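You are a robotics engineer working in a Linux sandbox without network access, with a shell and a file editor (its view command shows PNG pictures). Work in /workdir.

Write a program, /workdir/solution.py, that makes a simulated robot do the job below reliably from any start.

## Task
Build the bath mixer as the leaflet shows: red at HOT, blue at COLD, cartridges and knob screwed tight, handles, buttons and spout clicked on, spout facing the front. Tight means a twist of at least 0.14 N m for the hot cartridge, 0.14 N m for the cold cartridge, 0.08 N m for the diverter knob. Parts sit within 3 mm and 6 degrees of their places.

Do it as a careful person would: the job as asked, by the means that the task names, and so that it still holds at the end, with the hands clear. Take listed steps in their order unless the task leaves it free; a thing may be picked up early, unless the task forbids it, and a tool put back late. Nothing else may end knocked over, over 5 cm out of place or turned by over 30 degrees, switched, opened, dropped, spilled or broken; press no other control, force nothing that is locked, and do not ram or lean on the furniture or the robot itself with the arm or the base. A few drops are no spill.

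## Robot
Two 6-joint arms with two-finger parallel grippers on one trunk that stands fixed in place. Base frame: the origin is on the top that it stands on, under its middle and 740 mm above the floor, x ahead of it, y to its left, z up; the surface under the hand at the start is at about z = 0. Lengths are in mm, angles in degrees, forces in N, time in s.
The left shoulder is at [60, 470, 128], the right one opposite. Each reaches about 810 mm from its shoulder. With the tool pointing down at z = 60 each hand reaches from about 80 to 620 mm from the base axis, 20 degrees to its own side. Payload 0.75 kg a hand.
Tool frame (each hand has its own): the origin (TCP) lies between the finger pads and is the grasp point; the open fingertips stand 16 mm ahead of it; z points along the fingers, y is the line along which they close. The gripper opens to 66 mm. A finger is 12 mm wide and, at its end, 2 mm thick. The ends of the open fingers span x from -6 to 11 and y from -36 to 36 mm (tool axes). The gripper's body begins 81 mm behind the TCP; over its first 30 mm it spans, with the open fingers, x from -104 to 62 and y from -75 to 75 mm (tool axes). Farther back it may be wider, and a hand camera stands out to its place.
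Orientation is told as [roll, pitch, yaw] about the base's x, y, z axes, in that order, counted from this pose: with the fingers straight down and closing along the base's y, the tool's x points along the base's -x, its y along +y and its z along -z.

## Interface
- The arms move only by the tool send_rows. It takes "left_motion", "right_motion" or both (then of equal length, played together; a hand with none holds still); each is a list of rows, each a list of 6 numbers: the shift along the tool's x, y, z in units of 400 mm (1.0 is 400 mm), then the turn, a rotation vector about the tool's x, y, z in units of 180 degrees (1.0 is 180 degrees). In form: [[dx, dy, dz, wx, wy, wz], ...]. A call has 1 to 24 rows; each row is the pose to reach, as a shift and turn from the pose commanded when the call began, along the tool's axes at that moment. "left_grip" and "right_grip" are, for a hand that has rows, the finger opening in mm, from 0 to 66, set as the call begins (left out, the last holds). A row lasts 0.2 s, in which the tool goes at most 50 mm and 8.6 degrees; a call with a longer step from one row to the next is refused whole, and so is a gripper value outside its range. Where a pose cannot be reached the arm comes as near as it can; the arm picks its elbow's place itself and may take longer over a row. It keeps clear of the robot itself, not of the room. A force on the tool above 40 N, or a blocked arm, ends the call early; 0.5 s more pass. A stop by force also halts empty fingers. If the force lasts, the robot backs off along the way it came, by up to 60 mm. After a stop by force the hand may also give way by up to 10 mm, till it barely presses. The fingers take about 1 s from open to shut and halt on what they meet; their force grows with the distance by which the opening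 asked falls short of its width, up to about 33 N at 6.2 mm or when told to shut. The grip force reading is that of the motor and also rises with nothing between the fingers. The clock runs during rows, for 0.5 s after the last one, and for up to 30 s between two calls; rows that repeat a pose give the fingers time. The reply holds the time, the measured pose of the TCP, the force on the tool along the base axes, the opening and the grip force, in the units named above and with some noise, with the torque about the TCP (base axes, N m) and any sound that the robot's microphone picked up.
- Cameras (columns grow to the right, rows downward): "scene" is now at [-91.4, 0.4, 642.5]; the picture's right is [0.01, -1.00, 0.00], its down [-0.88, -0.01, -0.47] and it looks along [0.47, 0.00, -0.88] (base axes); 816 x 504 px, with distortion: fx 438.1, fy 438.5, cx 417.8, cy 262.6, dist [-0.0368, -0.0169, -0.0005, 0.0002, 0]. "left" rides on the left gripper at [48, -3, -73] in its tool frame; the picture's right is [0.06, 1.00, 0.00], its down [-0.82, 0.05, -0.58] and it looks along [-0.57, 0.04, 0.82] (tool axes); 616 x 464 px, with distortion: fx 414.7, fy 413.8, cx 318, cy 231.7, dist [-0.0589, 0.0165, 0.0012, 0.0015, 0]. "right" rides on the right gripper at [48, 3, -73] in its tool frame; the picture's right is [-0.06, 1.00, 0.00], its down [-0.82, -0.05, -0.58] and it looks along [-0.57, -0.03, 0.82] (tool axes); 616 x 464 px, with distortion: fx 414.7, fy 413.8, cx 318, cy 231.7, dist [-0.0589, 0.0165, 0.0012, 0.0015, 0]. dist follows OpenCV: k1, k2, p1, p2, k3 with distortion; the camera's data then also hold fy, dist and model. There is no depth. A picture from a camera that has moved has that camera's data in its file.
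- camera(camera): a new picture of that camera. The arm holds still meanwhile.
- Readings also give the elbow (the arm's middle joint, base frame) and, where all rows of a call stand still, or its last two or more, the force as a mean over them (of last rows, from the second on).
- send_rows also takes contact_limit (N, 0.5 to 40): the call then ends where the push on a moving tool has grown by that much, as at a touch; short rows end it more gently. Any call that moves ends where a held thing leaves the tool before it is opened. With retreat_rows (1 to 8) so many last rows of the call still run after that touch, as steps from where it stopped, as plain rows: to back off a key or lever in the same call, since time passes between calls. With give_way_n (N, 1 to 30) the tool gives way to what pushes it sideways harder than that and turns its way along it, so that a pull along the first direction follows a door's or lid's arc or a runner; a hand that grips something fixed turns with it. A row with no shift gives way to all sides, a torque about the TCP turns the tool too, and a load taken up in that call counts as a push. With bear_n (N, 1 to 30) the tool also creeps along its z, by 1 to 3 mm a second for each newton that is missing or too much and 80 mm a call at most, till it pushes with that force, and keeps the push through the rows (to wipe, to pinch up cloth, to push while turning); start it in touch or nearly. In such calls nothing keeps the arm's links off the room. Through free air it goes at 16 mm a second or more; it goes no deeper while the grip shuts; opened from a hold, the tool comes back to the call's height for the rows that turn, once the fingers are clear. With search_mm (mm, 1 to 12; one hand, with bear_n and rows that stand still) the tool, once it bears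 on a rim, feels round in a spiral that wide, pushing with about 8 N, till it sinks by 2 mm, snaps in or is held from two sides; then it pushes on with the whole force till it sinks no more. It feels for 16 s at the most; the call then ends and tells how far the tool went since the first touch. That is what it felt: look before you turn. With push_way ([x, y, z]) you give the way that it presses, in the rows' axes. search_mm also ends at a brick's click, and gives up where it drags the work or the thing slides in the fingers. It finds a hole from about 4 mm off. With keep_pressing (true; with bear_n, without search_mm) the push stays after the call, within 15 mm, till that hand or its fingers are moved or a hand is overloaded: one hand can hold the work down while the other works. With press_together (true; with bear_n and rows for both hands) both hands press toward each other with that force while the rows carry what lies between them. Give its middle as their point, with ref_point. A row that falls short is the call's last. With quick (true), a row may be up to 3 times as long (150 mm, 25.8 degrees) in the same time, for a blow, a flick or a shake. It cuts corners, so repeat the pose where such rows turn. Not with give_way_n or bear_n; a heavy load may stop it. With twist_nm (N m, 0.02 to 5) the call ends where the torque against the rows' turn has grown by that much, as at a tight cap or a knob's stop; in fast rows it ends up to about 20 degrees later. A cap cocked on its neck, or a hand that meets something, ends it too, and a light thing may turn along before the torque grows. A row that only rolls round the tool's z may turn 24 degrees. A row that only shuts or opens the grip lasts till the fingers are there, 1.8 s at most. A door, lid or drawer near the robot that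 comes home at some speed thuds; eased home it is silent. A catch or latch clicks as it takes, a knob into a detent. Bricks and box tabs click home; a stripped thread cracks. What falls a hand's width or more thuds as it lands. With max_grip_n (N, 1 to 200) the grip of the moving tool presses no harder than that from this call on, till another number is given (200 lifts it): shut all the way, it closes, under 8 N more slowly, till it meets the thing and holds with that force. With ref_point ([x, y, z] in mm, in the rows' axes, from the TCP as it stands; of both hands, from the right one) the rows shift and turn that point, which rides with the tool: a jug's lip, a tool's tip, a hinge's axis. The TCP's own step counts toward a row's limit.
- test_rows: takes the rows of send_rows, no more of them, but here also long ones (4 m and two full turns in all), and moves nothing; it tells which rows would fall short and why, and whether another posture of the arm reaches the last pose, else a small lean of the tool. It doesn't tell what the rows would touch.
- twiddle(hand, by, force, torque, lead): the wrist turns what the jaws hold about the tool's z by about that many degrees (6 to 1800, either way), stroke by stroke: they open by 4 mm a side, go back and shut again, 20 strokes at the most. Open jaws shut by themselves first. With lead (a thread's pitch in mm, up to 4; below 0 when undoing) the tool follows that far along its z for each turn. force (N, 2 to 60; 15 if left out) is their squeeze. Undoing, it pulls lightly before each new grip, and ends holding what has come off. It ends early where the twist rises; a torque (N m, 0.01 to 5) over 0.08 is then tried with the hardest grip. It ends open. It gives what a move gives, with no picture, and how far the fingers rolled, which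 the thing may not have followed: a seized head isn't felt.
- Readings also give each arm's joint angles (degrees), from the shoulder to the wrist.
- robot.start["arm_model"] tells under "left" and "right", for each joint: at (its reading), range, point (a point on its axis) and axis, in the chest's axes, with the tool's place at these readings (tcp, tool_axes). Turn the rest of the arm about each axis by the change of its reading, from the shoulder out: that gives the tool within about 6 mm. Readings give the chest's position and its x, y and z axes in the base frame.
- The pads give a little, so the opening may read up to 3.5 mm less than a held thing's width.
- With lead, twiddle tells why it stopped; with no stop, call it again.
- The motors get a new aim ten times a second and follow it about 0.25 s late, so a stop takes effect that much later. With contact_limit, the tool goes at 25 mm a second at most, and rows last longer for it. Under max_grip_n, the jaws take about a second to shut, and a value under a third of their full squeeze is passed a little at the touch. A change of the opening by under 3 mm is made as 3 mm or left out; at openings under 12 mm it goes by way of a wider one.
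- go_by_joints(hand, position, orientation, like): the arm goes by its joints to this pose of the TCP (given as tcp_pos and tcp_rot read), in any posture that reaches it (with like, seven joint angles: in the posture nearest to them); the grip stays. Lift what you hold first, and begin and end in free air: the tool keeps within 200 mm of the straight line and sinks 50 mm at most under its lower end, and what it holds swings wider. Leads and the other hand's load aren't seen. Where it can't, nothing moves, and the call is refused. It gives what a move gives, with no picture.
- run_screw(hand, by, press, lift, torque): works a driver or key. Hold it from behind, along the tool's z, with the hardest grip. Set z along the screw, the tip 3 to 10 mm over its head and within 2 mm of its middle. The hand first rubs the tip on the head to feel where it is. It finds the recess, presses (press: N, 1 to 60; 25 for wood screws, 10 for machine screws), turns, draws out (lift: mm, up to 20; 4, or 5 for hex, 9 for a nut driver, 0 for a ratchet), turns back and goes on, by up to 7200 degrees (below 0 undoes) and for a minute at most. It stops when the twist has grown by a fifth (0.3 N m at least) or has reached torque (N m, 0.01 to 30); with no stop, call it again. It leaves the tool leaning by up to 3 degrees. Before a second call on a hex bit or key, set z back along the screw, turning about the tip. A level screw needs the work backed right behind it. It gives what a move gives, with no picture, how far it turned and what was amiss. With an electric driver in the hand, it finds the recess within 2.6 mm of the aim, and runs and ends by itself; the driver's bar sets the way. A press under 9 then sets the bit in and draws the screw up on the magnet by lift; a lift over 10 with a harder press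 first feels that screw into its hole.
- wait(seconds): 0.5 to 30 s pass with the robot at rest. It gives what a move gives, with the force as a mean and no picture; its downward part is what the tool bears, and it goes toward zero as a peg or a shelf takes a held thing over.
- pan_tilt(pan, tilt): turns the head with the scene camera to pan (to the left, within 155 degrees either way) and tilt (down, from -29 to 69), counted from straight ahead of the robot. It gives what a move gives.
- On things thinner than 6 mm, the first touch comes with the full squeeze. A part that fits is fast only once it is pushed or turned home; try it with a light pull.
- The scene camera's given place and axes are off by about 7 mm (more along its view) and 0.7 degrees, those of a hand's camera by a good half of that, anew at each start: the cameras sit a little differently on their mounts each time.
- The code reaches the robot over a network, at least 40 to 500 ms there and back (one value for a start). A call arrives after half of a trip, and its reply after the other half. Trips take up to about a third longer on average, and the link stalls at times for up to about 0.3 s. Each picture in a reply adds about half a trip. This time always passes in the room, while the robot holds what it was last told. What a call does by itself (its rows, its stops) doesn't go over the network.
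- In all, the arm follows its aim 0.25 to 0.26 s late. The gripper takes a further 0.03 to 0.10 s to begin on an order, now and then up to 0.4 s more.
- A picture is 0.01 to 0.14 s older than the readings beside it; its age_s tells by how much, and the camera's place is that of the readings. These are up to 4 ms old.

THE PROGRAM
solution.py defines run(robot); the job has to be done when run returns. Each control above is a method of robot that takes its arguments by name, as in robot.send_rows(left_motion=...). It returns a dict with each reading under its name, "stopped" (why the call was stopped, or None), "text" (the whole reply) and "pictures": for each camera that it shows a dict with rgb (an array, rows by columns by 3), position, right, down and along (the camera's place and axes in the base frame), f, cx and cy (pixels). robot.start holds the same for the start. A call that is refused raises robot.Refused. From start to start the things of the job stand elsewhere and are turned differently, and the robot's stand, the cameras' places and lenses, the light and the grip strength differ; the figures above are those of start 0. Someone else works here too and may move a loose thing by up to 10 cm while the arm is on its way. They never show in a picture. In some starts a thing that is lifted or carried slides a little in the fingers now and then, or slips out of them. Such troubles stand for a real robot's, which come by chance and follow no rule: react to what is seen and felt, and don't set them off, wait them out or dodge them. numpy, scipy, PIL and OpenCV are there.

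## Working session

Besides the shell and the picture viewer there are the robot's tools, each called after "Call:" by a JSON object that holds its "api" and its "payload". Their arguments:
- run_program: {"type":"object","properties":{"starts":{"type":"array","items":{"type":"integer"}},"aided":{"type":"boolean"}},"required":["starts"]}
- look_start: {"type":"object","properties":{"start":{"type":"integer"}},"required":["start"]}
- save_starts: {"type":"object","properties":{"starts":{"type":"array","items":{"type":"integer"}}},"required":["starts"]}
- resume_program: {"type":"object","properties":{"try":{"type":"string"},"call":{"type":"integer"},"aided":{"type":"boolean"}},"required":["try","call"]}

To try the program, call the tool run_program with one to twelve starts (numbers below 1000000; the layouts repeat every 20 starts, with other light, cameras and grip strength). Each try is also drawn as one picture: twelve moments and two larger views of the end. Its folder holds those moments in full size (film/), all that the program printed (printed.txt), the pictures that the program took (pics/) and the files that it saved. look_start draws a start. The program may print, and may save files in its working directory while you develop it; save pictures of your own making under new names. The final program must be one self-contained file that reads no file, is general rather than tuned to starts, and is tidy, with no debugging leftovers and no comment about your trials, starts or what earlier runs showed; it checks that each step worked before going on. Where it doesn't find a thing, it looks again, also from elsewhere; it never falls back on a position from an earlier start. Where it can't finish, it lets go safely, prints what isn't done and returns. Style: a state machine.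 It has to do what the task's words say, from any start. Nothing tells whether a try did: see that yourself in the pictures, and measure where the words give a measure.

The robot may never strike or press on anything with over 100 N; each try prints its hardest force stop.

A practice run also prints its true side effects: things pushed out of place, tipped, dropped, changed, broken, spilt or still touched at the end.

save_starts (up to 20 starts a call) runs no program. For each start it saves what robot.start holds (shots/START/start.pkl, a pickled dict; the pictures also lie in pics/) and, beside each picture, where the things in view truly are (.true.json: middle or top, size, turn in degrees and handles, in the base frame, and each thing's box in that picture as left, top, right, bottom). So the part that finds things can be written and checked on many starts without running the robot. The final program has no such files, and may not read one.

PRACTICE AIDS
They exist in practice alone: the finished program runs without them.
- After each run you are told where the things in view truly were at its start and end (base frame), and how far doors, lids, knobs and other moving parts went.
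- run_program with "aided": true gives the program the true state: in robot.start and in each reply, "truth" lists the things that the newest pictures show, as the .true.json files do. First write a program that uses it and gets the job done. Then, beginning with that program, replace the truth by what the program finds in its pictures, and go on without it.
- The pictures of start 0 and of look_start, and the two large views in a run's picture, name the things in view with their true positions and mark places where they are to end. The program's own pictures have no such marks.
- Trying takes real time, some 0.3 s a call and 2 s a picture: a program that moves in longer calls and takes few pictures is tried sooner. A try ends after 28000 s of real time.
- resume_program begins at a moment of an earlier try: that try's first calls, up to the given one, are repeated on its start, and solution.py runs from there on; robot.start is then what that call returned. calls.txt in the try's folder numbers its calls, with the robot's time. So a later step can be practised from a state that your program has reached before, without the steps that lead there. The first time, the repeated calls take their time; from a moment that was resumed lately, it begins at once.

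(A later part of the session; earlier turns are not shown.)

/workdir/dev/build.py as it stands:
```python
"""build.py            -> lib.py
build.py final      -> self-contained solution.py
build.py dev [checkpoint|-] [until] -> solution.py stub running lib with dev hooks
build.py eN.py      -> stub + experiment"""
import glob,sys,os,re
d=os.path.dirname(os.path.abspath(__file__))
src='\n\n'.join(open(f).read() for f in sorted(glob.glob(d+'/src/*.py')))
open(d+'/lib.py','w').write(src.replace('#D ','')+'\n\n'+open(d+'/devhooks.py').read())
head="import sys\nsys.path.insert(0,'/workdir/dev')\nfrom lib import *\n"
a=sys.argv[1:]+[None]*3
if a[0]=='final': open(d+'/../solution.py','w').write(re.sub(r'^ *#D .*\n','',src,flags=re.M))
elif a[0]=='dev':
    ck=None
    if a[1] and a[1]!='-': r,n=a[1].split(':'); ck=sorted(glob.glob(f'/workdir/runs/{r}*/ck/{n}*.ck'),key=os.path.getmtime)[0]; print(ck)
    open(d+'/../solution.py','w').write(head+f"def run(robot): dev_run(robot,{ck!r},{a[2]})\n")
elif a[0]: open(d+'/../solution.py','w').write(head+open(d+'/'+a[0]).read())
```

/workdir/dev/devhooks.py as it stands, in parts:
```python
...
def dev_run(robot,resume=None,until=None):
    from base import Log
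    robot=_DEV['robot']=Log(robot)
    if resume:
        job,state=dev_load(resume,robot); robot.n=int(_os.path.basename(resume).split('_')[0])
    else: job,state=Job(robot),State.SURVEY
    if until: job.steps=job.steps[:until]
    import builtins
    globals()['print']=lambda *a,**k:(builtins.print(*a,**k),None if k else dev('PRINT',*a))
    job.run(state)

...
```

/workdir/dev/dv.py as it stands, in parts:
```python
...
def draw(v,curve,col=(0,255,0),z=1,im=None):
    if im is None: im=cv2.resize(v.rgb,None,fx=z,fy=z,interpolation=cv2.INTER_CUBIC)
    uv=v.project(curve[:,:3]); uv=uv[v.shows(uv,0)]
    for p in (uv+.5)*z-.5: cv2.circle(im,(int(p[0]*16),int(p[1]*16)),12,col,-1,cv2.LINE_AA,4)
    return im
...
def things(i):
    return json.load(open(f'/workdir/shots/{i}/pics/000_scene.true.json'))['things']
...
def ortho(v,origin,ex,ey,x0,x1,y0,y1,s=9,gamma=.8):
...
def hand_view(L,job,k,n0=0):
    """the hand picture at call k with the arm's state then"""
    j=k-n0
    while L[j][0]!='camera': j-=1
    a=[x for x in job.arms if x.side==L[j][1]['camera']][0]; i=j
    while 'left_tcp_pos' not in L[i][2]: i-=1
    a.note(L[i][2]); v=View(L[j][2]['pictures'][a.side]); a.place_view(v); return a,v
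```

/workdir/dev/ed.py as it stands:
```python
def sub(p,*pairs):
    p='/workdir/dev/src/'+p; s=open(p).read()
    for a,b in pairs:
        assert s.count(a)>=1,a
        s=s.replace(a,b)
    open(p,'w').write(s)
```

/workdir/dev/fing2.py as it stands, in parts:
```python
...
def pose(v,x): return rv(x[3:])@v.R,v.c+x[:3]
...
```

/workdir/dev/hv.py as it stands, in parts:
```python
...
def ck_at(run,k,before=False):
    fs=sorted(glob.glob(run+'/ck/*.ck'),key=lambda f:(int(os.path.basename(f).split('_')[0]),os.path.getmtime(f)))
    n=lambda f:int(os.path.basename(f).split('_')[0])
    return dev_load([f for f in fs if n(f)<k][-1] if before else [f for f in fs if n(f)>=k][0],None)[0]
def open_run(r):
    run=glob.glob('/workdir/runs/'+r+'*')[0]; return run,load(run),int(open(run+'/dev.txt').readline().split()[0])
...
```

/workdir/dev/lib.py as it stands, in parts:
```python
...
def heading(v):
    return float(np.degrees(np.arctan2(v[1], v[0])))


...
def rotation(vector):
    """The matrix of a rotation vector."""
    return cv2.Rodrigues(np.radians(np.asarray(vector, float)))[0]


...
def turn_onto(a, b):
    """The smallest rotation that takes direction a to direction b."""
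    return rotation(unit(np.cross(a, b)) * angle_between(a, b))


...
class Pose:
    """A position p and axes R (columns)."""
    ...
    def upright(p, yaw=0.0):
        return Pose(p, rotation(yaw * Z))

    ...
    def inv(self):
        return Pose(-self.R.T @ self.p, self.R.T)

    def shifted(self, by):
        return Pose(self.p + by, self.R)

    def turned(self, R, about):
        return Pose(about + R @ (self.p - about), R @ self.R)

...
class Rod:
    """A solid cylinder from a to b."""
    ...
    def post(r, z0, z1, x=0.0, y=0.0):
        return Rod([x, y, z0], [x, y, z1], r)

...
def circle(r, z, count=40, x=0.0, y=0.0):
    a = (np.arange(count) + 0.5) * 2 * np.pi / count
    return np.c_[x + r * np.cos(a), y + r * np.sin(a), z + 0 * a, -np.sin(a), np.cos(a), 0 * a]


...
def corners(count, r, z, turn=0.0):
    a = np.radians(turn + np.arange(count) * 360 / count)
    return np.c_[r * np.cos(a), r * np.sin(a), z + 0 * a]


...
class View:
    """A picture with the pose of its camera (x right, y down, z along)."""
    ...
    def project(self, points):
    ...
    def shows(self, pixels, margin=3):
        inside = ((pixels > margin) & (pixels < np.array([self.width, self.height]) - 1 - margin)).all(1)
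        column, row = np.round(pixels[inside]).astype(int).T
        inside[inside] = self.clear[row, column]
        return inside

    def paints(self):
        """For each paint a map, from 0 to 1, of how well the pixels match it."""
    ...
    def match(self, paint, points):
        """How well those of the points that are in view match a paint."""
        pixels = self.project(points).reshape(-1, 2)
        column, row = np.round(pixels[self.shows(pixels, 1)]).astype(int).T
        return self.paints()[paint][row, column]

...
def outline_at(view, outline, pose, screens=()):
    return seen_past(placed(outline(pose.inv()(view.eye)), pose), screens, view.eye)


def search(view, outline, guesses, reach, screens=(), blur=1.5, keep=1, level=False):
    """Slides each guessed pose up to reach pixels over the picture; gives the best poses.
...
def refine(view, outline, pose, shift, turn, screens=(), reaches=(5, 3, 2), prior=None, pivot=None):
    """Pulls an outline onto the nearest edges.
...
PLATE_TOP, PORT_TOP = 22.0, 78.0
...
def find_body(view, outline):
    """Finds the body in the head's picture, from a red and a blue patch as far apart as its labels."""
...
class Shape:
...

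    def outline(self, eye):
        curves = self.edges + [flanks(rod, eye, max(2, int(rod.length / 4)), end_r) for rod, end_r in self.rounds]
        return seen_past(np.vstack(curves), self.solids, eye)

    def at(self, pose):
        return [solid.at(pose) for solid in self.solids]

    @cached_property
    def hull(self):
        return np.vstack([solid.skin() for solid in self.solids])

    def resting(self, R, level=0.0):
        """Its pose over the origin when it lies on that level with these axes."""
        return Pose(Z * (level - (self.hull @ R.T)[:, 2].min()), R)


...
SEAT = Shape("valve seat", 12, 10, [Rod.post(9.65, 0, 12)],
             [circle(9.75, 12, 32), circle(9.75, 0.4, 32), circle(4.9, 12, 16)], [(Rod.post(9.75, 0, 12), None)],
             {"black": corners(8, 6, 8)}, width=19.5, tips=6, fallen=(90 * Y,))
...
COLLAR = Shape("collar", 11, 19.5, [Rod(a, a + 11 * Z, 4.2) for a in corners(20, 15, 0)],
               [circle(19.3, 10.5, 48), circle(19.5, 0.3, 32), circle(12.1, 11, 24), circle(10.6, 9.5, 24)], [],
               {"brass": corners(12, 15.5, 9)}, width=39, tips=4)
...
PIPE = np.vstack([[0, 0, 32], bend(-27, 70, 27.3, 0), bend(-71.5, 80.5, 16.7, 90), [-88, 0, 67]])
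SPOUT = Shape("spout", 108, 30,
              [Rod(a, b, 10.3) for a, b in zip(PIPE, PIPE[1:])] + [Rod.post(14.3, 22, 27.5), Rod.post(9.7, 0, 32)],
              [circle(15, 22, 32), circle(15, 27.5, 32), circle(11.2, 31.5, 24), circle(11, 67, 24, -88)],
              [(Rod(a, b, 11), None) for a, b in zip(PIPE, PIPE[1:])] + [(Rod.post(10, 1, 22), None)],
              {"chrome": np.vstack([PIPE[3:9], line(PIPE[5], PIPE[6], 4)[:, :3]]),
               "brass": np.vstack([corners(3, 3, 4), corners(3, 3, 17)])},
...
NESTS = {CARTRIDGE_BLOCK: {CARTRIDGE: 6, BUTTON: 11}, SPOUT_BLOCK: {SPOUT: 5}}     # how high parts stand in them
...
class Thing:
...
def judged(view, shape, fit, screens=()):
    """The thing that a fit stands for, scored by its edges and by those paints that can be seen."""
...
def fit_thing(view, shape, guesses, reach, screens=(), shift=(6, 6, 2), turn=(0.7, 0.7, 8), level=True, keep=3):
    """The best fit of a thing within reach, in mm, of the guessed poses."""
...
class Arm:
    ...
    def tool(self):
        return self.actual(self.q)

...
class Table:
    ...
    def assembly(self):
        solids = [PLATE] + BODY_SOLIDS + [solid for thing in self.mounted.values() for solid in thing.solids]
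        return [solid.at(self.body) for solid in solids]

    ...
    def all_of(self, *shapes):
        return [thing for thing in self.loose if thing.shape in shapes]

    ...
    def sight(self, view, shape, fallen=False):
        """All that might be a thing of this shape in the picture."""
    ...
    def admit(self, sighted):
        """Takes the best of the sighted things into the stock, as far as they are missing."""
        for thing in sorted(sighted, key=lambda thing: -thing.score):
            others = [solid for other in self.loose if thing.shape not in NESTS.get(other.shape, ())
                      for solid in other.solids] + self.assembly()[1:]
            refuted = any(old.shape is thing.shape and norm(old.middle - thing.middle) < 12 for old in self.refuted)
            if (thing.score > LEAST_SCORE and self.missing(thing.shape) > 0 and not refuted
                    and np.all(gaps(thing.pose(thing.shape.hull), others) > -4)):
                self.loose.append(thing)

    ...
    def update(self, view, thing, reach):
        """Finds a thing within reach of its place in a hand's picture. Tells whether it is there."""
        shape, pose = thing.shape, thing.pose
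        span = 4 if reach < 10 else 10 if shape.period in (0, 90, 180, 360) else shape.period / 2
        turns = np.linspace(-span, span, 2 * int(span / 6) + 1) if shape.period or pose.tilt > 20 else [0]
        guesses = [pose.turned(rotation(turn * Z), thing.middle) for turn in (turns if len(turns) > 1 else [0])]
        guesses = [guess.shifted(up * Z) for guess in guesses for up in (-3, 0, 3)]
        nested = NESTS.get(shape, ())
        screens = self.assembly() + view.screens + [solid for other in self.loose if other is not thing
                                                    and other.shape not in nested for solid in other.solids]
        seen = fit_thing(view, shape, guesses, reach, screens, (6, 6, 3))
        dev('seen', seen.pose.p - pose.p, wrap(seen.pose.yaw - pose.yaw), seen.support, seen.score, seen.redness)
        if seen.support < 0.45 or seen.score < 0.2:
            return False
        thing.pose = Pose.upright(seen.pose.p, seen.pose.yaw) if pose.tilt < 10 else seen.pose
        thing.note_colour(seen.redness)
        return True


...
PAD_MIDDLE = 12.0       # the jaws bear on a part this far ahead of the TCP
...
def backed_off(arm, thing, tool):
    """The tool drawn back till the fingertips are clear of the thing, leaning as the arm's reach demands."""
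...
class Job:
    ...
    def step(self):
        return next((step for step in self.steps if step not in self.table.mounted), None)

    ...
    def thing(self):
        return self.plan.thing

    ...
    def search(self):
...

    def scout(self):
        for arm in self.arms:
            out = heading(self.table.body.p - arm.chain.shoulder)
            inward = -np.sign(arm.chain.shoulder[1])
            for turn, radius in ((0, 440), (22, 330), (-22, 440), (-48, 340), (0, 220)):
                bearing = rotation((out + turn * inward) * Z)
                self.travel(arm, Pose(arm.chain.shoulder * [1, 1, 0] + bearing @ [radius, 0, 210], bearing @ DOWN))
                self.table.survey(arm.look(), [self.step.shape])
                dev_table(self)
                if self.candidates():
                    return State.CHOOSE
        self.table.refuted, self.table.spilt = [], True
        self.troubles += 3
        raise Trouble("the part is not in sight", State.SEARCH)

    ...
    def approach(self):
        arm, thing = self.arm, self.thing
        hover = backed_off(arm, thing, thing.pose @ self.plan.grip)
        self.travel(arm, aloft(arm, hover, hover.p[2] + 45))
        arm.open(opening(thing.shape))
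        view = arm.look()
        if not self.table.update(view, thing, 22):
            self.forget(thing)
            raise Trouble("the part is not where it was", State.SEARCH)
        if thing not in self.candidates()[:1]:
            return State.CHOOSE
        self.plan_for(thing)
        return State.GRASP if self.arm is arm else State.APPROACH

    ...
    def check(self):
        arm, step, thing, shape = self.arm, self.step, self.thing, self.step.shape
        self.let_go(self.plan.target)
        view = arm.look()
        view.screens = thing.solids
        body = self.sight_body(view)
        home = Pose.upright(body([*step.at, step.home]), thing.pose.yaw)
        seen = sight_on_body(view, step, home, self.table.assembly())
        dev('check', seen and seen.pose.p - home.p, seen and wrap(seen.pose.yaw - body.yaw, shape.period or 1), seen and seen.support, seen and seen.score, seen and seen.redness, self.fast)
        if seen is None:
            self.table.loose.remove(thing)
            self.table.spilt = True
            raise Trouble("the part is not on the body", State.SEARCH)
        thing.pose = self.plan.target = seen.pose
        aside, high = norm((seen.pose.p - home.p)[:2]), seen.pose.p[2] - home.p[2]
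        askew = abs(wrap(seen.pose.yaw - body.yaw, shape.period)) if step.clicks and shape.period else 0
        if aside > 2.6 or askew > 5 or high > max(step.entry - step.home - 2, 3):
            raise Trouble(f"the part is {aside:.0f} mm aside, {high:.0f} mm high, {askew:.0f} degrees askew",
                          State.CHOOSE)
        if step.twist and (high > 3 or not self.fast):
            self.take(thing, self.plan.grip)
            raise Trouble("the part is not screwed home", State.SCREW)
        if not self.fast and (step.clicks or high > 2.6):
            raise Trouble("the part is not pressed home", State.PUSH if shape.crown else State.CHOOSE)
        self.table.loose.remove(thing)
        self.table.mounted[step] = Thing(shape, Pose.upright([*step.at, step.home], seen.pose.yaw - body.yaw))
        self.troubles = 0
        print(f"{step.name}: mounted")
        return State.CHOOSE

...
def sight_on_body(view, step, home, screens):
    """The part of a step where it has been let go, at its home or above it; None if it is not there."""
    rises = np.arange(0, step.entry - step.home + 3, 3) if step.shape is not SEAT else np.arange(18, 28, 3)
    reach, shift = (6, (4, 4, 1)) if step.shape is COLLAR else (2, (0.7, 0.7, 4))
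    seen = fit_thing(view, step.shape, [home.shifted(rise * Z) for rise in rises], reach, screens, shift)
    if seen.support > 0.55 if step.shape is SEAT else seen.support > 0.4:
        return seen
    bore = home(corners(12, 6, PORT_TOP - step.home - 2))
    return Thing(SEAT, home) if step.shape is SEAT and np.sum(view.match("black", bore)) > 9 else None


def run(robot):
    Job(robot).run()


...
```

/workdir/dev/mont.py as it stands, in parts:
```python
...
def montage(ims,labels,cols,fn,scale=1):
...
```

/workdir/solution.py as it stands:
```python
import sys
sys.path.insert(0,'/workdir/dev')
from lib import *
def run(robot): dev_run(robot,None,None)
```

```bash
cd /workdir/dev; cat > t24.py <<'E'
from hv import *
run,L,n0=open_run('024_start21'); job=ck_at(run,692); t=job.table.all_of(SPOUT)[0]
ims=[]
for k in (729,731,733,735,737):
    a,v=hand_view(L,job,k,n0); o=outline_at(v,SPOUT.outline,t.pose); sh=v.shows(v.project(o[:,:3])).mean()
    print(k,sh,v.eye,v.pose.R[:,2])
    if sh>.8:
        th=Thing(SPOUT,t.pose); ok=job.table.update(v,th,22)
        f=fit_thing(v,SPOUT,[th.pose],5); print(ok,f.pose.p,f.pose.yaw,f.pose.tilt,f.support,f.score)
        P=Pose(f.pose.p,f.pose.R)
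        ims.append(ortho(v,P.p,P.R[:,0],P.R[:,2],-110,25,-8,118,s=6))
        o=SPOUT.outline(P.inv()(v.eye)); q=P.inv()(v.eye); s=q[1]/(q[1]-o[:,1]); w=q+(o[:,:3]-q)*s[:,None]
        for x,_,z in w: cv2.circle(ims[-1],(int((x+110)*6),int((118-z)*6)),1,(255,0,0),-1)
montage(ims,range(len(ims)),2,'/workdir/pics/a.png',1)
E
python3 t24.py
```

```text
729 0.0 [ 281.36 -154.61  299.79] [ 0.39  0.44 -0.81]
731 0.0 [ 129.46 -200.93  289.9 ] [ 0.18  0.54 -0.82]
733 0.0 [ 388.08 -267.02  290.32] [ 0.5   0.28 -0.82]
735 0.8136645962732919 [ 345.36 -438.72  287.31] [ 0.56  0.03 -0.83]
False [ 476.28 -435.18   17.16] -49.918126630180836 91.97152558494837 0.408 0.408
737 0.12179487179487179 [ 156.89 -337.36  291.95] [ 0.39  0.44 -0.81]
```

View /workdir/pics/a.png

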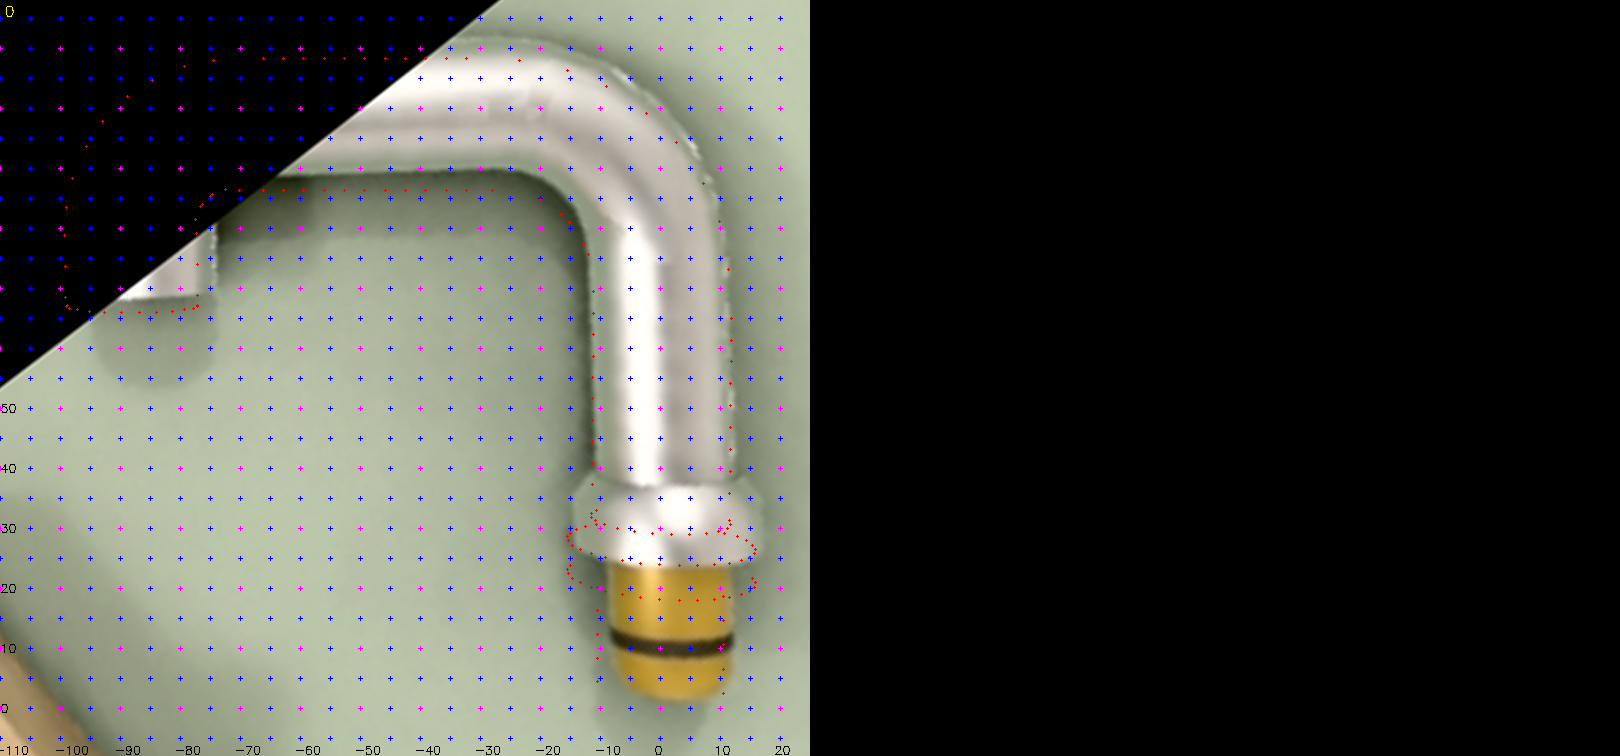

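```bash
cd /workdir/dev; cat > t24.py <<'E'
from hv import *
run,L,n0=open_run('024_start21'); job=ck_at(run,692); t=job.table.all_of(SPOUT)[0]
ims=[]
a,v=hand_view(L,job,735,n0)
g=[t.pose.turned(rotation(y*Z),t.middle) for y in np.arange(-9,9.1,1.5)]
for P in search(v,SPOUT.outline,g,40,keep=6,level=True):
    f=judged(v,SPOUT,refine(v,SPOUT.outline,P,(6,6,2),(.7,.7,8),(),(4,3,2))); print(f.pose.p,f.pose.yaw,f.pose.tilt,f.support,f.score)
f=fit_thing(v,SPOUT,g,22,keep=6); P=f.pose
ims.append(ortho(v,P.p,P.R[:,0],P.R[:,2],-110,25,-8,118,s=7))
o=SPOUT.outline(P.inv()(v.eye)); q=P.inv()(v.eye); print(q); s=q[1]/(q[1]-o[:,1]); w=q+(o[:,:3]-q)*s[:,None]
for x,_,z in w: cv2.circle(ims[-1],(int((x+110)*7),int((118-z)*7)),1,(255,0,0),-1)
montage(ims,range(len(ims)),1,'/workdir/pics/a.png',1)
print([t for t in things(0) if t['name']=='bath spout'])
E
python3 t24.py
```

```text
[ 474.08 -440.12   15.29] -51.95419614497534 92.28947561515314 0.5833333333333334 0.4566906789938609
[ 474.13 -440.07   15.24] -51.89721995142205 92.31765528174543 0.5867768595041323 0.4593866098025614
[ 476.17 -440.69   12.02] -53.1124509564102 92.64303471783145 0.4180327868852459 0.3214852252944571
[ 474.14 -440.07   15.19] -51.894097649009225 92.32259352690237 0.5950413223140496 0.4658568437434425
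[ 471.7  -437.5    16.01] -48.986082066853875 92.12201208620522 0.3247863247863248 0.2711119183108338
[ 478.44 -436.28   14.32] -47.621885212753625 92.12145352988797 0.29133858267716534 0.29133858267716534
[-80.2  276.12  89.38]
[{'name': 'bath spout', 'centre': [325.0, -335.0, 62.0], 'size': [30.0, 114.0, 113.0], 'yaw': -108.0, 'tilt': 0, 'foot_top_z': [5.0, 118.0], 'box': [610, 170, 644, 229]}]
```

View /workdir/pics/a.png

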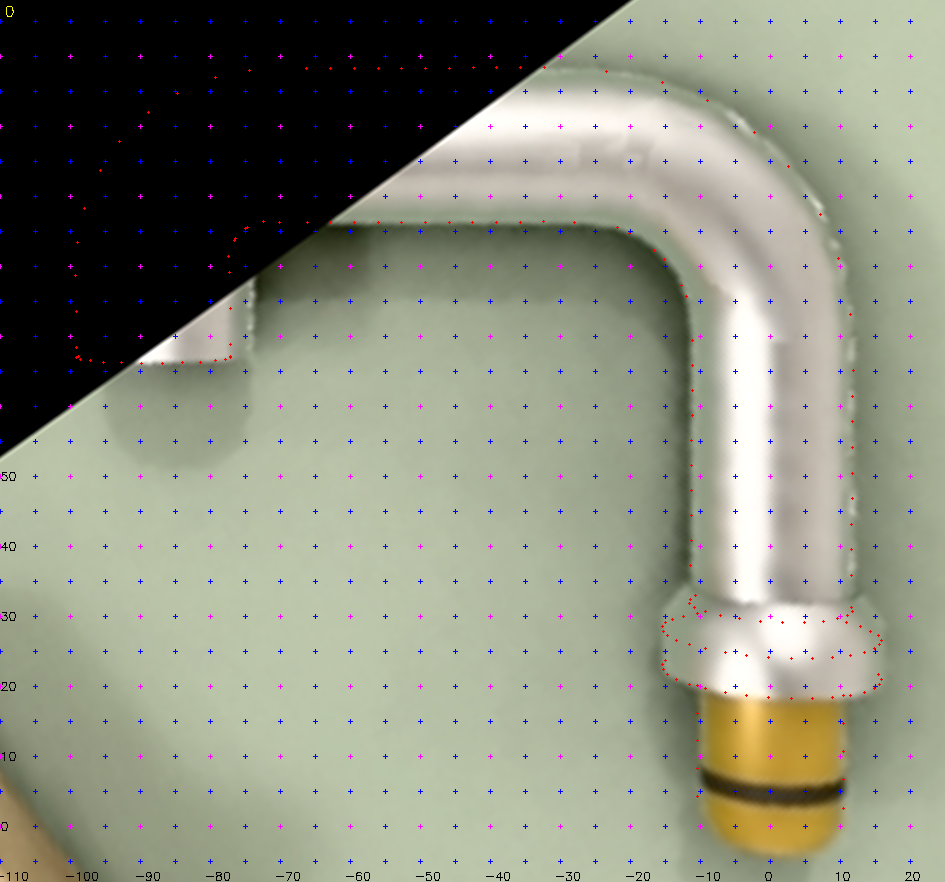

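```bash
cd /workdir/dev; cat > p1.py <<'E'
from ed import sub
sub('35_parts',
("""              [circle(15, 22, 32), circle(15, 27.5, 32), circle(11.2, 31.5, 24), circle(11, 67, 24, -88)],
              [(Rod(a, b, 11), None) for a, b in zip(PIPE, PIPE[1:])] + [(Rod.post(10, 1, 22), None)],""",
"""              [circle(15, 22, 32), circle(15, 27.5, 32), circle(11.2, 31.5, 24), circle(11, 67, 24, -88),
               circle(10.1, 6.2, 24), circle(10.1, 8.8, 24)],
              [(Rod(a, b, 11), None) for a, b in zip(PIPE, PIPE[1:])] + [(Rod.post(9.8, 2, 22), None)],"""),
("Rod.post(9.7, 0, 32)]","Rod.post(9.4, 0, 32)]"),
("""    def resting(""","""    @cached_property
    def span(self):
        return float(np.ptp(self.hull, axis=0).max())

    def resting("""))
sub('50_table',
("""            others = [solid for other in self.loose if thing.shape not in NESTS.get(other.shape, ())
                      for solid in other.solids] + self.assembly()[1:]
""","""            others = [solid for other in self.loose if thing.pose.tilt > 10 or thing.shape not in NESTS.get(other.shape, ())
                      for solid in other.solids] + self.assembly()[1:]
"""),
("""        turns = np.linspace(-span, span, 2 * int(span / 6) + 1) if shape.period or pose.tilt > 20 else [0]
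        guesses = [pose.turned(rotation(turn * Z), thing.middle) for turn in (turns if len(turns) > 1 else [0])]
        guesses = [guess.shifted(up * Z) for guess in guesses for up in (-3, 0, 3)]
""","""        count = round(span / min(8, 300 / shape.span)) if shape.period or pose.tilt > 20 else 0
        guesses = [pose.turned(rotation(k * span / max(count, 1) * Z), thing.middle).shifted(up * Z)
                   for k in range(-count, count + 1) for up in (-3, 0, 3)]
"""),
("seen = fit_thing(view, shape, guesses, reach, screens, (6, 6, 3))","seen = fit_thing(view, shape, guesses, reach, screens, (6, 6, 3), keep=5)"))
sub('70_job',
("""        hover = backed_off(arm, thing, thing.pose @ self.plan.grip)
""","""        tool = thing.pose @ self.plan.grip
        hover = backed_off(arm, thing, tool.turned(turn_onto(tool.R[:, 2], -Z), tool(PAD_MIDDLE * Z)))
"""),
("""    rises = np.arange(0, step.entry - step.home + 3, 3) if step.shape is not SEAT else np.arange(18, 28, 3)
    reach, shift = (6, (4, 4, 1)) if step.shape is COLLAR else (2, (0.7, 0.7, 4))
    seen = fit_thing(view, step.shape, [home.shifted(rise * Z) for rise in rises], reach, screens, shift)
    if seen.support > 0.55 if step.shape is SEAT else seen.support > 0.4:
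        return seen
    bore = home(corners(12, 6, PORT_TOP - step.home - 2))
    return Thing(SEAT, home) if step.shape is SEAT and np.sum(view.match("black", bore)) > 9 else None
""","""    rises = np.arange(0, step.entry - step.home + 3, 3)
    if step.shape is SEAT:
        # A seat at home is too deep to be seen well, but it blackens the bore and leaves the rim bright.
        top = Pose.upright(home((PORT_TOP - step.home) * Z), heading(home.p - view.eye))
        far_rim = top(corners(24, 13.5, 0, -60)[:9])
        if np.sum(view.match("black", far_rim)) < 2.5:
            return Thing(SEAT, home) if np.sum(view.match("black", top(corners(12, 6, -2)))) > 9 else None
        rises = rises[rises > 14]
    reach, shift = (6, (4, 4, 1)) if step.shape in (COLLAR, SEAT) else (2, (0.7, 0.7, 4))
    seen = fit_thing(view, step.shape, [home.shifted(rise * Z) for rise in rises], reach, screens, shift)
    return seen if seen.support > 0.4 else None
"""),
("""    def scout(self):
        for arm in self.arms:""","""    def scout(self):
        self.table.refuted = []
        for arm in self.arms:"""),
("        self.table.refuted, self.table.spilt = [], True\n","        self.table.spilt = True\n"))
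E
python3 p1.py; python3 build.py; cat > t25.py <<'E'
from hv import *
for r,k in (('024_start21',22),('024_start25',20)):
    run,L,n0=open_run(r); job=ck_at(run,k)
    j=k
    while L[j][0]!='camera': j-=1
    v=View(L[j][2]['pictures']['scene']); fit=find_body(v,job.table.assembly_outline); v.pose=v.pose.shifted(job.table.body.p-fit.pose.p)
    T=job.table; T.loose=[t for t in T.loose if t.shape is not SPOUT]
    t0=time.time(); S=T.sight(v,SPOUT,True); print(time.time()-t0)
    for t in sorted(S,key=lambda t:-t.score)[:5]: print(t.pose.p,t.middle,t.pose.yaw,t.pose.tilt,t.score,t.support)
    T.admit(S); print([t.pose.p for t in T.all_of(SPOUT)])
E
python3 t25.py
```

```text
13.017605304718018
[ 479.8  -436.73   15.11] [ 411.59 -439.79   13.03] -49.36726192429734 92.21424575268097 0.3818582026463635 0.39622641509433965
[ 479.63 -438.85   14.47] [ 411.37 -440.74   12.47] -50.34789269661289 92.25211812164896 0.3710691823899371 0.3710691823899371
[ 477.28 -442.46   14.49] [ 408.98 -441.77   13.07] -52.50950720250123 91.83341751374114 0.27358490566037735 0.36477987421383645
[ 205.23 -187.57   15.16] [ 263.57 -152.07   13.43] -96.73562725730093 91.7981013071512 0.1482758620689655 0.296551724137931
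[113.25 404.21  14.98] [125.88 337.1   13.02] 48.72058795404667 92.13659487171941 0.10124546925226847 0.22666666666666666
[array([ 479.8 , -436.73,   15.11])]
11.908330917358398
[ 408.39 -165.49   15.21] [ 455.62 -214.8    13.08] 81.82385603921595 92.17922460574604 0.44999998807907104 0.5
[ 495.   -164.68   14.52] [ 456.11 -220.82   12.84] 3.354953062586071 92.02644637877836 0.4407653453334278 0.5231788079470199
[ 492.07 -161.71   15.46] [ 455.14 -219.17   13.98] 5.32687959701924 91.72268392185877 0.4105562358066953 0.5379310344827586
[584.33 211.68  15.89] [525.52 176.98  14.02] -21.40056339899449 91.90166389946278 0.15454546068653915 0.25757575757575757
[399.39 357.53  15.21] [333.39 339.98  13.34] -37.05484396452818 91.93287967588692 0.09468811703845859 0.1796875
[array([ 408.39, -165.49,   15.21])]Traceback (most recent call last):
  File "/workdir/dev/p1.py", line 2, in <module>
    sub('35_parts',
    ~~~^^^^^^^^^^^^
    ("""              [circle(15, 22, 32), circle(15, 27.5, 32), circle(11.2, 31.5, 24), circle(11, 67, 24, -88)],
    ^^^^^^^^^^^^^^^^^^^^^^^^^^^^^^^^^^^^^^^^^^^^^^^^^^^^^^^^^^^^^^^^^^^^^^^^^^^^^^^^^^^^^^^^^^^^^^^^^^^^^^^^^^^^^^
    ...<8 lines>...
    
    
        def resting("""))
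        ^^^^^^^^^^^^^^^^^
  File "/workdir/dev/ed.py", line 2, in sub
    p='/workdir/dev/src/'+p; s=open(p).read()
                               ~~~~^^^
FileNotFoundError: [Errno 2] No such file or directory: '/workdir/dev/src/35_parts'
```

```bash
cd /workdir/dev; cat ed.py; sed -i "s#p='/workdir/dev/src/'+p;#p='/workdir/dev/src/'+p+('' if p.endswith('.py') else '.py');#" ed.py; python3 p1.py; python3 build.py; python3 t25.py
```

```text
def sub(p,*pairs):
    p='/workdir/dev/src/'+p; s=open(p).read()
    for a,b in pairs:
        assert s.count(a)>=1,a
        s=s.replace(a,b)
    open(p,'w').write(s)
14.884056329727173
[ 479.64 -438.97   14.57] [ 411.38 -440.77   12.5 ] -50.42231601289854 92.3320387031922 0.3968253968253968 0.3968253968253968
[ 479.62 -438.81   14.67] [ 411.36 -440.64   12.6 ] -50.39019745825455 92.31500185924772 0.3915343915343915 0.3915343915343915
[ 479.06 -438.52   14.99] [ 410.8  -440.46   12.95] -50.30707118751 92.27113536082378 0.3492063492063492 0.3492063492063492
[ 204.47 -178.46   15.49] [ 271.31 -164.49   13.7 ] -116.25562422517406 91.99288962971337 0.12080536912751678 0.24161073825503357
[113.19 404.2   14.86] [125.59 337.05  12.91] 48.5285021465766 92.16281811081377 0.088264366466842 0.19760479041916168
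[array([ 479.64, -438.97,   14.57])]
12.873342037200928
[ 493.23 -162.64   15.27] [ 455.59 -219.63   13.69] 4.620282490952719 91.84488231920582 0.42748960305953165 0.514792899408284
[ 492.47 -161.58   15.64] [ 455.55 -219.04   14.09] 5.34020444419777 91.79318475076956 0.36781374230442276 0.4819277108433735
[ 429.34 -156.62   15.03] [ 463.9  -215.52   13.23] 68.47476931489562 92.05944324542689 0.2746212121212121 0.2746212121212121
[584.31 214.5   15.58] [526.41 178.29  13.63] -19.913842990884767 91.99009234463121 0.13365546537905323 0.22448979591836735
[ 293.18 -293.32   15.08] [ 350.78 -256.64   13.31] -95.56643319770428 91.90831369439036 0.08985214806222296 0.24025974025974026
[array([ 493.23, -162.64,   15.27])]
```

```bash
cd /workdir/dev; sed -i 's/if until: job.steps=job.steps\[:until\]/if until: job.steps=job.steps[until if isinstance(until,slice) else slice(until)]/' devhooks.py; python3 build.py dev - "slice(11,None)"; cat ../solution.py
```

```text
import sys
sys.path.insert(0,'/workdir/dev')
from lib import *
def run(robot): dev_run(robot,None,slice(11,None))
```

Call:
{"api": "run_program", "payload": {"starts": [1,5,7]}}

```text
start 1: the program ran to its end; ended at 1010 s after 204 calls; force stops 0; side effects: none; picture: runs/025_start1/film.png
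truly, at the start (base frame, mm): valve seat middle [469.0, 150.0, 6.0], turned 105.0 degrees; valve shroud middle [526.0, 240.0, 14.0], turned -83.0 degrees; valve seat middle [264.0, 302.0, 6.0], turned -25.0 degrees; valve shroud middle [213.0, 92.0, 14.0], turned -138.0 degrees; spout collar middle [220.0, -194.0, 6.0], turned 45.0 degrees; hot cartridge middle [399.0, 348.0, 35.0], turned -89.0 degrees; hot cross handle middle [134.0, 287.0, 14.0], turned -127.0 degrees; hot index button middle [401.0, 243.0, 20.0], turned -89.0 degrees; cold cartridge middle [400.0, 293.0, 35.0], turned -89.0 degrees; cold cross handle middle [252.0, 203.0, 14.0], turned -86.0 degrees; cold index button middle [402.0, 198.0, 20.0], turned -89.0 degrees; bath spout middle [400.0, -443.0, 13.0], turned 38.0 degrees; diverter knob middle [105.0, -347.0, 15.0], turned -180.0 degrees; bath mixer body middle [370.0, -50.0, 42.0], turned -90.0 degrees; cartridge block middle [400.0, 273.0, 9.0], turned -89.0 degrees; spout block middle [428.0, -320.0, 36.0], turned -90.0 degrees
truly, at the end (base frame, mm): valve seat middle [469.0, 150.0, 6.0], turned 105.0 degrees; valve shroud middle [526.0, 240.0, 14.0], turned -83.0 degrees; valve seat middle [264.0, 302.0, 6.0], turned -25.0 degrees; valve shroud middle [213.0, 92.0, 14.0], turned -138.0 degrees; spout collar middle [358.0, -50.0, 84.0], turned 45.0 degrees; hot cartridge middle [399.0, 348.0, 35.0], turned -89.0 degrees; hot cross handle middle [134.0, 287.0, 14.0], turned -127.0 degrees; hot index button middle [401.0, 243.0, 20.0], turned -89.0 degrees; cold cartridge middle [400.0, 293.0, 35.0], turned -89.0 degrees; cold cross handle middle [252.0, 203.0, 14.0], turned -86.0 degrees; cold index button middle [402.0,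 198.0, 20.0], turned -89.0 degrees; bath spout middle [400.0, -443.0, 13.0], turned 38.0 degrees; diverter knob middle [105.0, -347.0, 15.0], turned -180.0 degrees
collar: mounted
spout: the part is not under the hand
spout: the part is not under the hand
spout: the part is not under the hand
spout: the part is not under the hand
spout: the part is not under the hand
spout: the part is not under the hand
spout: the part is not where it was
spout: the part is not where it was
spout: the part is not under the hand
spout: the part is not where it was
spout: the part is not under the hand
Not done: spout

start 5: the program ran to its end; ended at 1956 s after 305 calls; force stops 0; side effects: none; picture: runs/025_start5/film.png
truly, at the start (base frame, mm): valve seat middle [216.0, 538.0, 6.0], turned -104.0 degrees; valve shroud middle [462.0, 153.0, 14.0], turned -114.0 degrees; valve seat middle [170.0, 149.0, 6.0], turned -88.0 degrees; valve shroud middle [107.0, 94.0, 14.0], turned -59.0 degrees; spout collar middle [313.0, -304.0, 6.0], turned 62.0 degrees; hot cartridge middle [371.0, 486.0, 35.0], turned -91.0 degrees; hot cross handle middle [288.0, 329.0, 14.0], turned -83.0 degrees; hot index button middle [368.0, 381.0, 20.0], turned -91.0 degrees; cold cartridge middle [369.0, 431.0, 35.0], turned -91.0 degrees; cold cross handle middle [76.0, 228.0, 14.0], turned -110.0 degrees; cold index button middle [367.0, 336.0, 20.0], turned -91.0 degrees; bath spout middle [448.0, -222.0, 13.0], turned 94.0 degrees; diverter knob middle [164.0, -221.0, 15.0], turned 95.0 degrees; cartridge block middle [369.0, 411.0, 9.0], turned -91.0 degrees; spout block middle [403.0, -172.0, 36.0], turned -69.0 degrees; bath mixer body middle [320.0, 50.0, 42.0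], turned -90.0 degrees
truly, at the end (base frame, mm): valve seat middle [216.0, 538.0, 6.0], turned -104.0 degrees; valve shroud middle [462.0, 153.0, 14.0], turned -114.0 degrees; valve seat middle [170.0, 149.0, 6.0], turned -88.0 degrees; valve shroud middle [107.0, 94.0, 14.0], turned -59.0 degrees; spout collar middle [307.0, 50.0, 84.0], turned 104.0 degrees; hot cartridge middle [371.0, 486.0, 35.0], turned -91.0 degrees; hot cross handle middle [288.0, 329.0, 14.0], turned -83.0 degrees; hot index button middle [368.0, 381.0, 20.0], turned -91.0 degrees; cold cartridge middle [369.0, 431.0, 35.0], turned -91.0 degrees; cold cross handle middle [76.0, 228.0, 14.0], turned -110.0 degrees; cold index button middle [367.0, 336.0, 20.0], turned -91.0 degrees; bath spout middle [448.0, -222.0, 13.0], turned 94.0 degrees; diverter knob middle [164.0, -221.0, 15.0], turned 95.0 degrees; cartridge block middle [369.0, 411.0, 9.0], turned -91.0 degrees
collar: mounted
spout: the part is not where it was
spout: the part is not where it was
spout: the part is not where it was
spout: the part is not where it was
spout: the part is not where it was
spout: the part is not where it was
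spout: the part is not where it was
spout: the part is not where it was
spout: the part is not where it was
spout: the part is not where it was
spout: the part is not where it was
Not done: spout

start 7: the program ran to its end; ended at 312 s after 133 calls; force stops 0; side effects: none; picture: runs/025_start7/film.png
truly, at the start (base frame, mm): valve seat middle [552.0, 124.0, 6.0], turned -89.0 degrees; valve shroud middle [309.0, 417.0, 14.0], turned 33.0 degrees; valve seat middle [527.0, 36.0, 6.0], turned -171.0 degrees; valve shroud middle [200.0, -248.0, 14.0], turned -23.0 degrees; spout collar middle [229.0, -28.0, 6.0], turned -65.0 degrees; hot cartridge middle [409.0, 269.0, 35.0], turned -92.0 degrees; hot cross handle middle [304.0, 229.0, 14.0], turned -81.0 degrees; hot index button middle [405.0, 164.0, 20.0], turned -92.0 degrees; cold cartridge middle [407.0, 214.0, 35.0], turned -92.0 degrees; cold cross handle middle [141.0, 64.0, 14.0], turned 108.0 degrees; cold index button middle [403.0, 119.0, 20.0], turned -92.0 degrees; bath spout middle [458.0, -449.0, 13.0], turned 48.0 degrees; diverter knob middle [331.0, -316.0, 15.0], turned -154.0 degrees; bath mixer body middle [370.0, -100.0, 42.0], turned -90.0 degrees; cartridge block middle [406.0, 194.0, 9.0], turned -92.0 degrees; spout block middle [458.0, -376.0, 36.0], turned -122.0 degrees
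truly, at the end (base frame, mm): valve seat middle [552.0, 124.0, 6.0], turned -89.0 degrees; valve shroud middle [309.0, 417.0, 14.0], turned 33.0 degrees; valve seat middle [527.0, 36.0, 6.0], turned -171.0 degrees; valve shroud middle [200.0, -248.0, 14.0], turned -23.0 degrees; spout collar middle [358.0, -101.0, 84.0], turned -85.0 degrees; hot cartridge middle [409.0, 269.0, 35.0], turned -92.0 degrees; hot cross handle middle [304.0, 229.0, 14.0], turned -81.0 degrees; hot index button middle [405.0, 164.0, 20.0], turned -92.0 degrees; cold cartridge middle [407.0, 214.0, 35.0], turned -92.0 degrees; cold cross handle middle [141.0, 64.0, 14.0], turned 108.0 degrees; cold index button middle [403.0, 119.0, 20.0], turned -92.0 degrees; bath spout middle [458.0, -449.0, 13.0], turned 48.0 degrees; diverter knob middle [331.0, -316.0, 15.0], turned -154.0 degrees
collar: mounted
spout: the part is not under the hand
spout: the part is not under the hand
spout: the part is not under the hand
spout: the part is not under the hand
spout: the part is not where it was
spout: the part is not under the hand
spout: the part is not under the hand
spout: the part is not under the hand
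spout: the part is not under the hand
spout: the part is not under the hand
spout: the part is not under the hand
Not done: spout
```

```bash
cd /workdir/dev; for s in 1 5 7; do echo == $s; grep -A16 -m1 "CHOOSE spout" ../runs/025_start$s/dev.txt | cut -c1-170; done
```

```text
== 1
51 -- CHOOSE spout t 139.3
51 plan right spout into its block 3.1 [472.7 -441.9 14.8] [472.4 -319.7 5.3] [-19.0 10.0 138.0 85.0 38.0 -131.0] [37.0 40.0 75.0 -37.0 95.0 -45.0] lean 45.0
51 -- APPROACH spout t 139.3
56 seen [-2.2 0.7 1.9] -0.49 0.58 0.21 0.00
56 plan right spout into its block 3.1 [470.6 -441.2 16.6] [472.4 -319.7 5.3] [-19.0 9.0 138.0 85.0 38.0 -131.0] [37.0 40.0 75.0 -37.0 95.0 -45.0] lean 45.0
56 -- GRASP spout t 148.8
58 seen [-1.3 -0.1 0.1] 0.09 0.55 0.00 0.00
58 PRINT spout: the part is not under the hand
58 -- APPROACH spout t 154.8
62 seen [0.3 0.5 -1.4] -0.03 0.56 0.23 0.00
62 plan right spout into its block 3.1 [470.9 -440.7 15.3] [472.4 -319.7 5.3] [-19.0 10.0 138.0 86.0 38.0 -131.0] [37.0 40.0 75.0 -37.0 95.0 -45.0] lean 45.0
62 -- GRASP spout t 162.8
64 seen [-1.3 0.4 1.5] 0.20 0.62 0.00 0.00
64 PRINT spout: the part is not under the hand
64 -- APPROACH spout t 169.3
68 seen [0.1 -0.2 1.0] -0.04 0.60 0.21 0.00
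68 plan right spout into its block 3.1 [470.9 -440.8 16.3] [472.4 -319.7 5.3] [-18.0 9.0 138.0 85.0 38.0 -131.0] [37.0 40.0 75.0 -37.0 95.0 -45.0] lean 45.0
== 5
48 -- CHOOSE spout t 139.5
48 plan right spout into its block 8.0 [488.4 -160.7 14.0] [442.7 -154.7 5.3] [14.0 34.0 93.0 58.0 60.0 -112.0] [54.0 52.0 51.0 -38.0 104.0 -55.0] lean 45.0
48 -- APPROACH spout t 139.5
53 seen [-1.9 -0.7 1.5] 0.28 0.53 0.09 0.00
53 PRINT spout: the part is not where it was
53 -- SEARCH spout t 147.2
57 head [321.1 53.1 -5.2] 0.05 0.66 610
57 table [320.6 54.1 -0.0] blo81(403,-170) blo71(370,415) kno96(163,-217) but85(368,339) shr85(107,97) sea78(170,152) sea75(216,543) but73(369,384) shr72(463,156) car67(3
59 head [320.1 53.1 -5.6] 0.05 0.66 612
59 table [320.6 54.1 -0.0] blo81(403,-170) blo71(370,415) kno96(163,-217) but85(368,339) shr85(107,97) sea78(170,152) sea75(216,543) but73(369,384) shr72(463,156) car67(3
61 head [322.4 52.6 -4.6] 0.09 0.68 612
61 table [320.6 54.1 -0.0] blo81(403,-170) blo71(370,415) kno96(163,-217) but85(368,339) shr85(107,97) sea78(170,152) sea75(216,543) but73(369,384) shr72(463,156) car67(3
63 head [322.0 53.1 -4.2] 0.14 0.69 613
63 table [320.6 54.1 -0.0] blo81(403,-170) blo71(370,415) kno96(163,-217) but85(368,339) shr85(107,97) sea78(170,152) sea75(216,543) but73(369,384) shr72(463,156) car67(3
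65 head [318.2 51.9 -6.5] 0.08 0.69 612
65 table [320.6 54.1 -0.0] blo81(403,-170) blo71(370,415) kno96(163,-217) but85(368,339) shr85(107,97) sea78(170,152) sea75(216,543) but73(369,384) shr72(463,156) car67(3
67 head [322.4 51.8 -3.6] 0.07 0.70 612
== 7
49 -- CHOOSE spout t 111.3
49 plan right spout into its block 5.9 [536.2 -427.8 14.5] [502.6 -392.6 5.5] [-18.0 21.0 119.0 72.0 46.0 -124.0] [21.0 49.0 57.0 -27.0 110.0 -39.0] lean 45.0
49 -- APPROACH spout t 111.3
54 seen [-0.9 -3.9 1.7] -2.06 0.61 0.29 0.00
54 plan right spout into its block 5.4 [535.3 -431.7 16.2] [502.6 -392.6 5.5] [-18.0 20.0 120.0 73.0 45.0 -124.0] [21.0 49.0 57.0 -27.0 110.0 -39.0] lean 45.0
54 -- GRASP spout t 118.3
57 seen [-2.4 -4.8 2.7] -0.65 0.58 0.00 0.00
57 PRINT spout: the part is not under the hand
57 -- APPROACH spout t 122.3
60 seen [-0.3 -0.5 1.1] 0.03 0.62 0.21 0.00
60 plan right spout into its block 5.4 [535.0 -432.2 17.4] [502.6 -392.6 5.5] [-18.0 20.0 120.0 73.0 45.0 -124.0] [21.0 49.0 57.0 -27.0 110.0 -39.0] lean 45.0
60 -- GRASP spout t 127.7
63 seen [-0.4 -1.9 0.7] -0.08 0.51 0.00 0.00
63 PRINT spout: the part is not under the hand
63 -- APPROACH spout t 131.6
66 seen [0.3 0.1 -0.2] -0.04 0.60 0.25 0.00
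66 plan right spout into its block 5.4 [535.3 -432.2 17.1] [502.6 -392.6 5.5] [-18.0 20.0 120.0 73.0 45.0 -123.0] [21.0 49.0 57.0 -27.0 110.0 -39.0] lean 45.0
```

```bash
cd /workdir/dev; cat > t26.py <<'E'
from hv import *
ims=[];lab=[]
for r,k in (('025_start1',56),('025_start1',58),('025_start5',53),('025_start7',54),('025_start7',57),('025_start7',63)):
    run,L,n0=open_run(r); job=ck_at(run,k); a,v=hand_view(L,job,k,n0); t=job.thing
    f=fit_thing(v,SPOUT,[t.pose.turned(rotation(y*Z),t.middle) for y in (-2,0,2)],8,keep=5)
    print(r,k,f.pose.p,f.support,v.table,{p:v.match(p,f.pose(q)).round(1) for p,q in SPOUT.paints.items()})
    ims.append(draw(v,outline_at(v,SPOUT.outline,f.pose))); lab.append(r[-1]+':%d'%k)
montage(ims,lab,3,'/workdir/pics/a.png',.85)
E
python3 t26.py
```

```text
025_start1 56 [ 470.46 -441.25   16.85] 0.5779816513761468 [129.84 143.39 120.83] {'chrome': array([], dtype=float32), 'brass': array([0.2, 0. , 1. , 0. , 1. , 0. ], dtype=float32)}
025_start1 58 [ 468.74 -441.36   16.75] 0.5566037735849056 [137.1  150.17 125.94] {'chrome': array([], dtype=float32), 'brass': array([0., 0., 0., 0., 0., 0.], dtype=float32)}
025_start5 53 [ 486.4  -160.81   14.45] 0.515625 [171.81 182.54 150.74] {'chrome': array([], dtype=float32), 'brass': array([1., 0., 0., 0., 0., 0.], dtype=float32)}
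025_start7 54 [ 535.   -432.     17.08] 0.5871559633027523 [181.3  186.02 144.51] {'chrome': array([], dtype=float32), 'brass': array([1. , 0. , 1. , 0. , 0.9, 0. ], dtype=float32)}
025_start7 57 [ 534.44 -434.08   17.93] 0.4854368932038835 [170.87 174.86 135.48] {'chrome': array([], dtype=float32), 'brass': array([0., 0., 0., 0., 0., 0.], dtype=float32)}
025_start7 63 [ 534.57 -434.32   18.09] 0.48 [186.6  190.86 148.03] {'chrome': array([], dtype=float32), 'brass': array([0., 0., 0., 0., 0., 0.], dtype=float32)}
```

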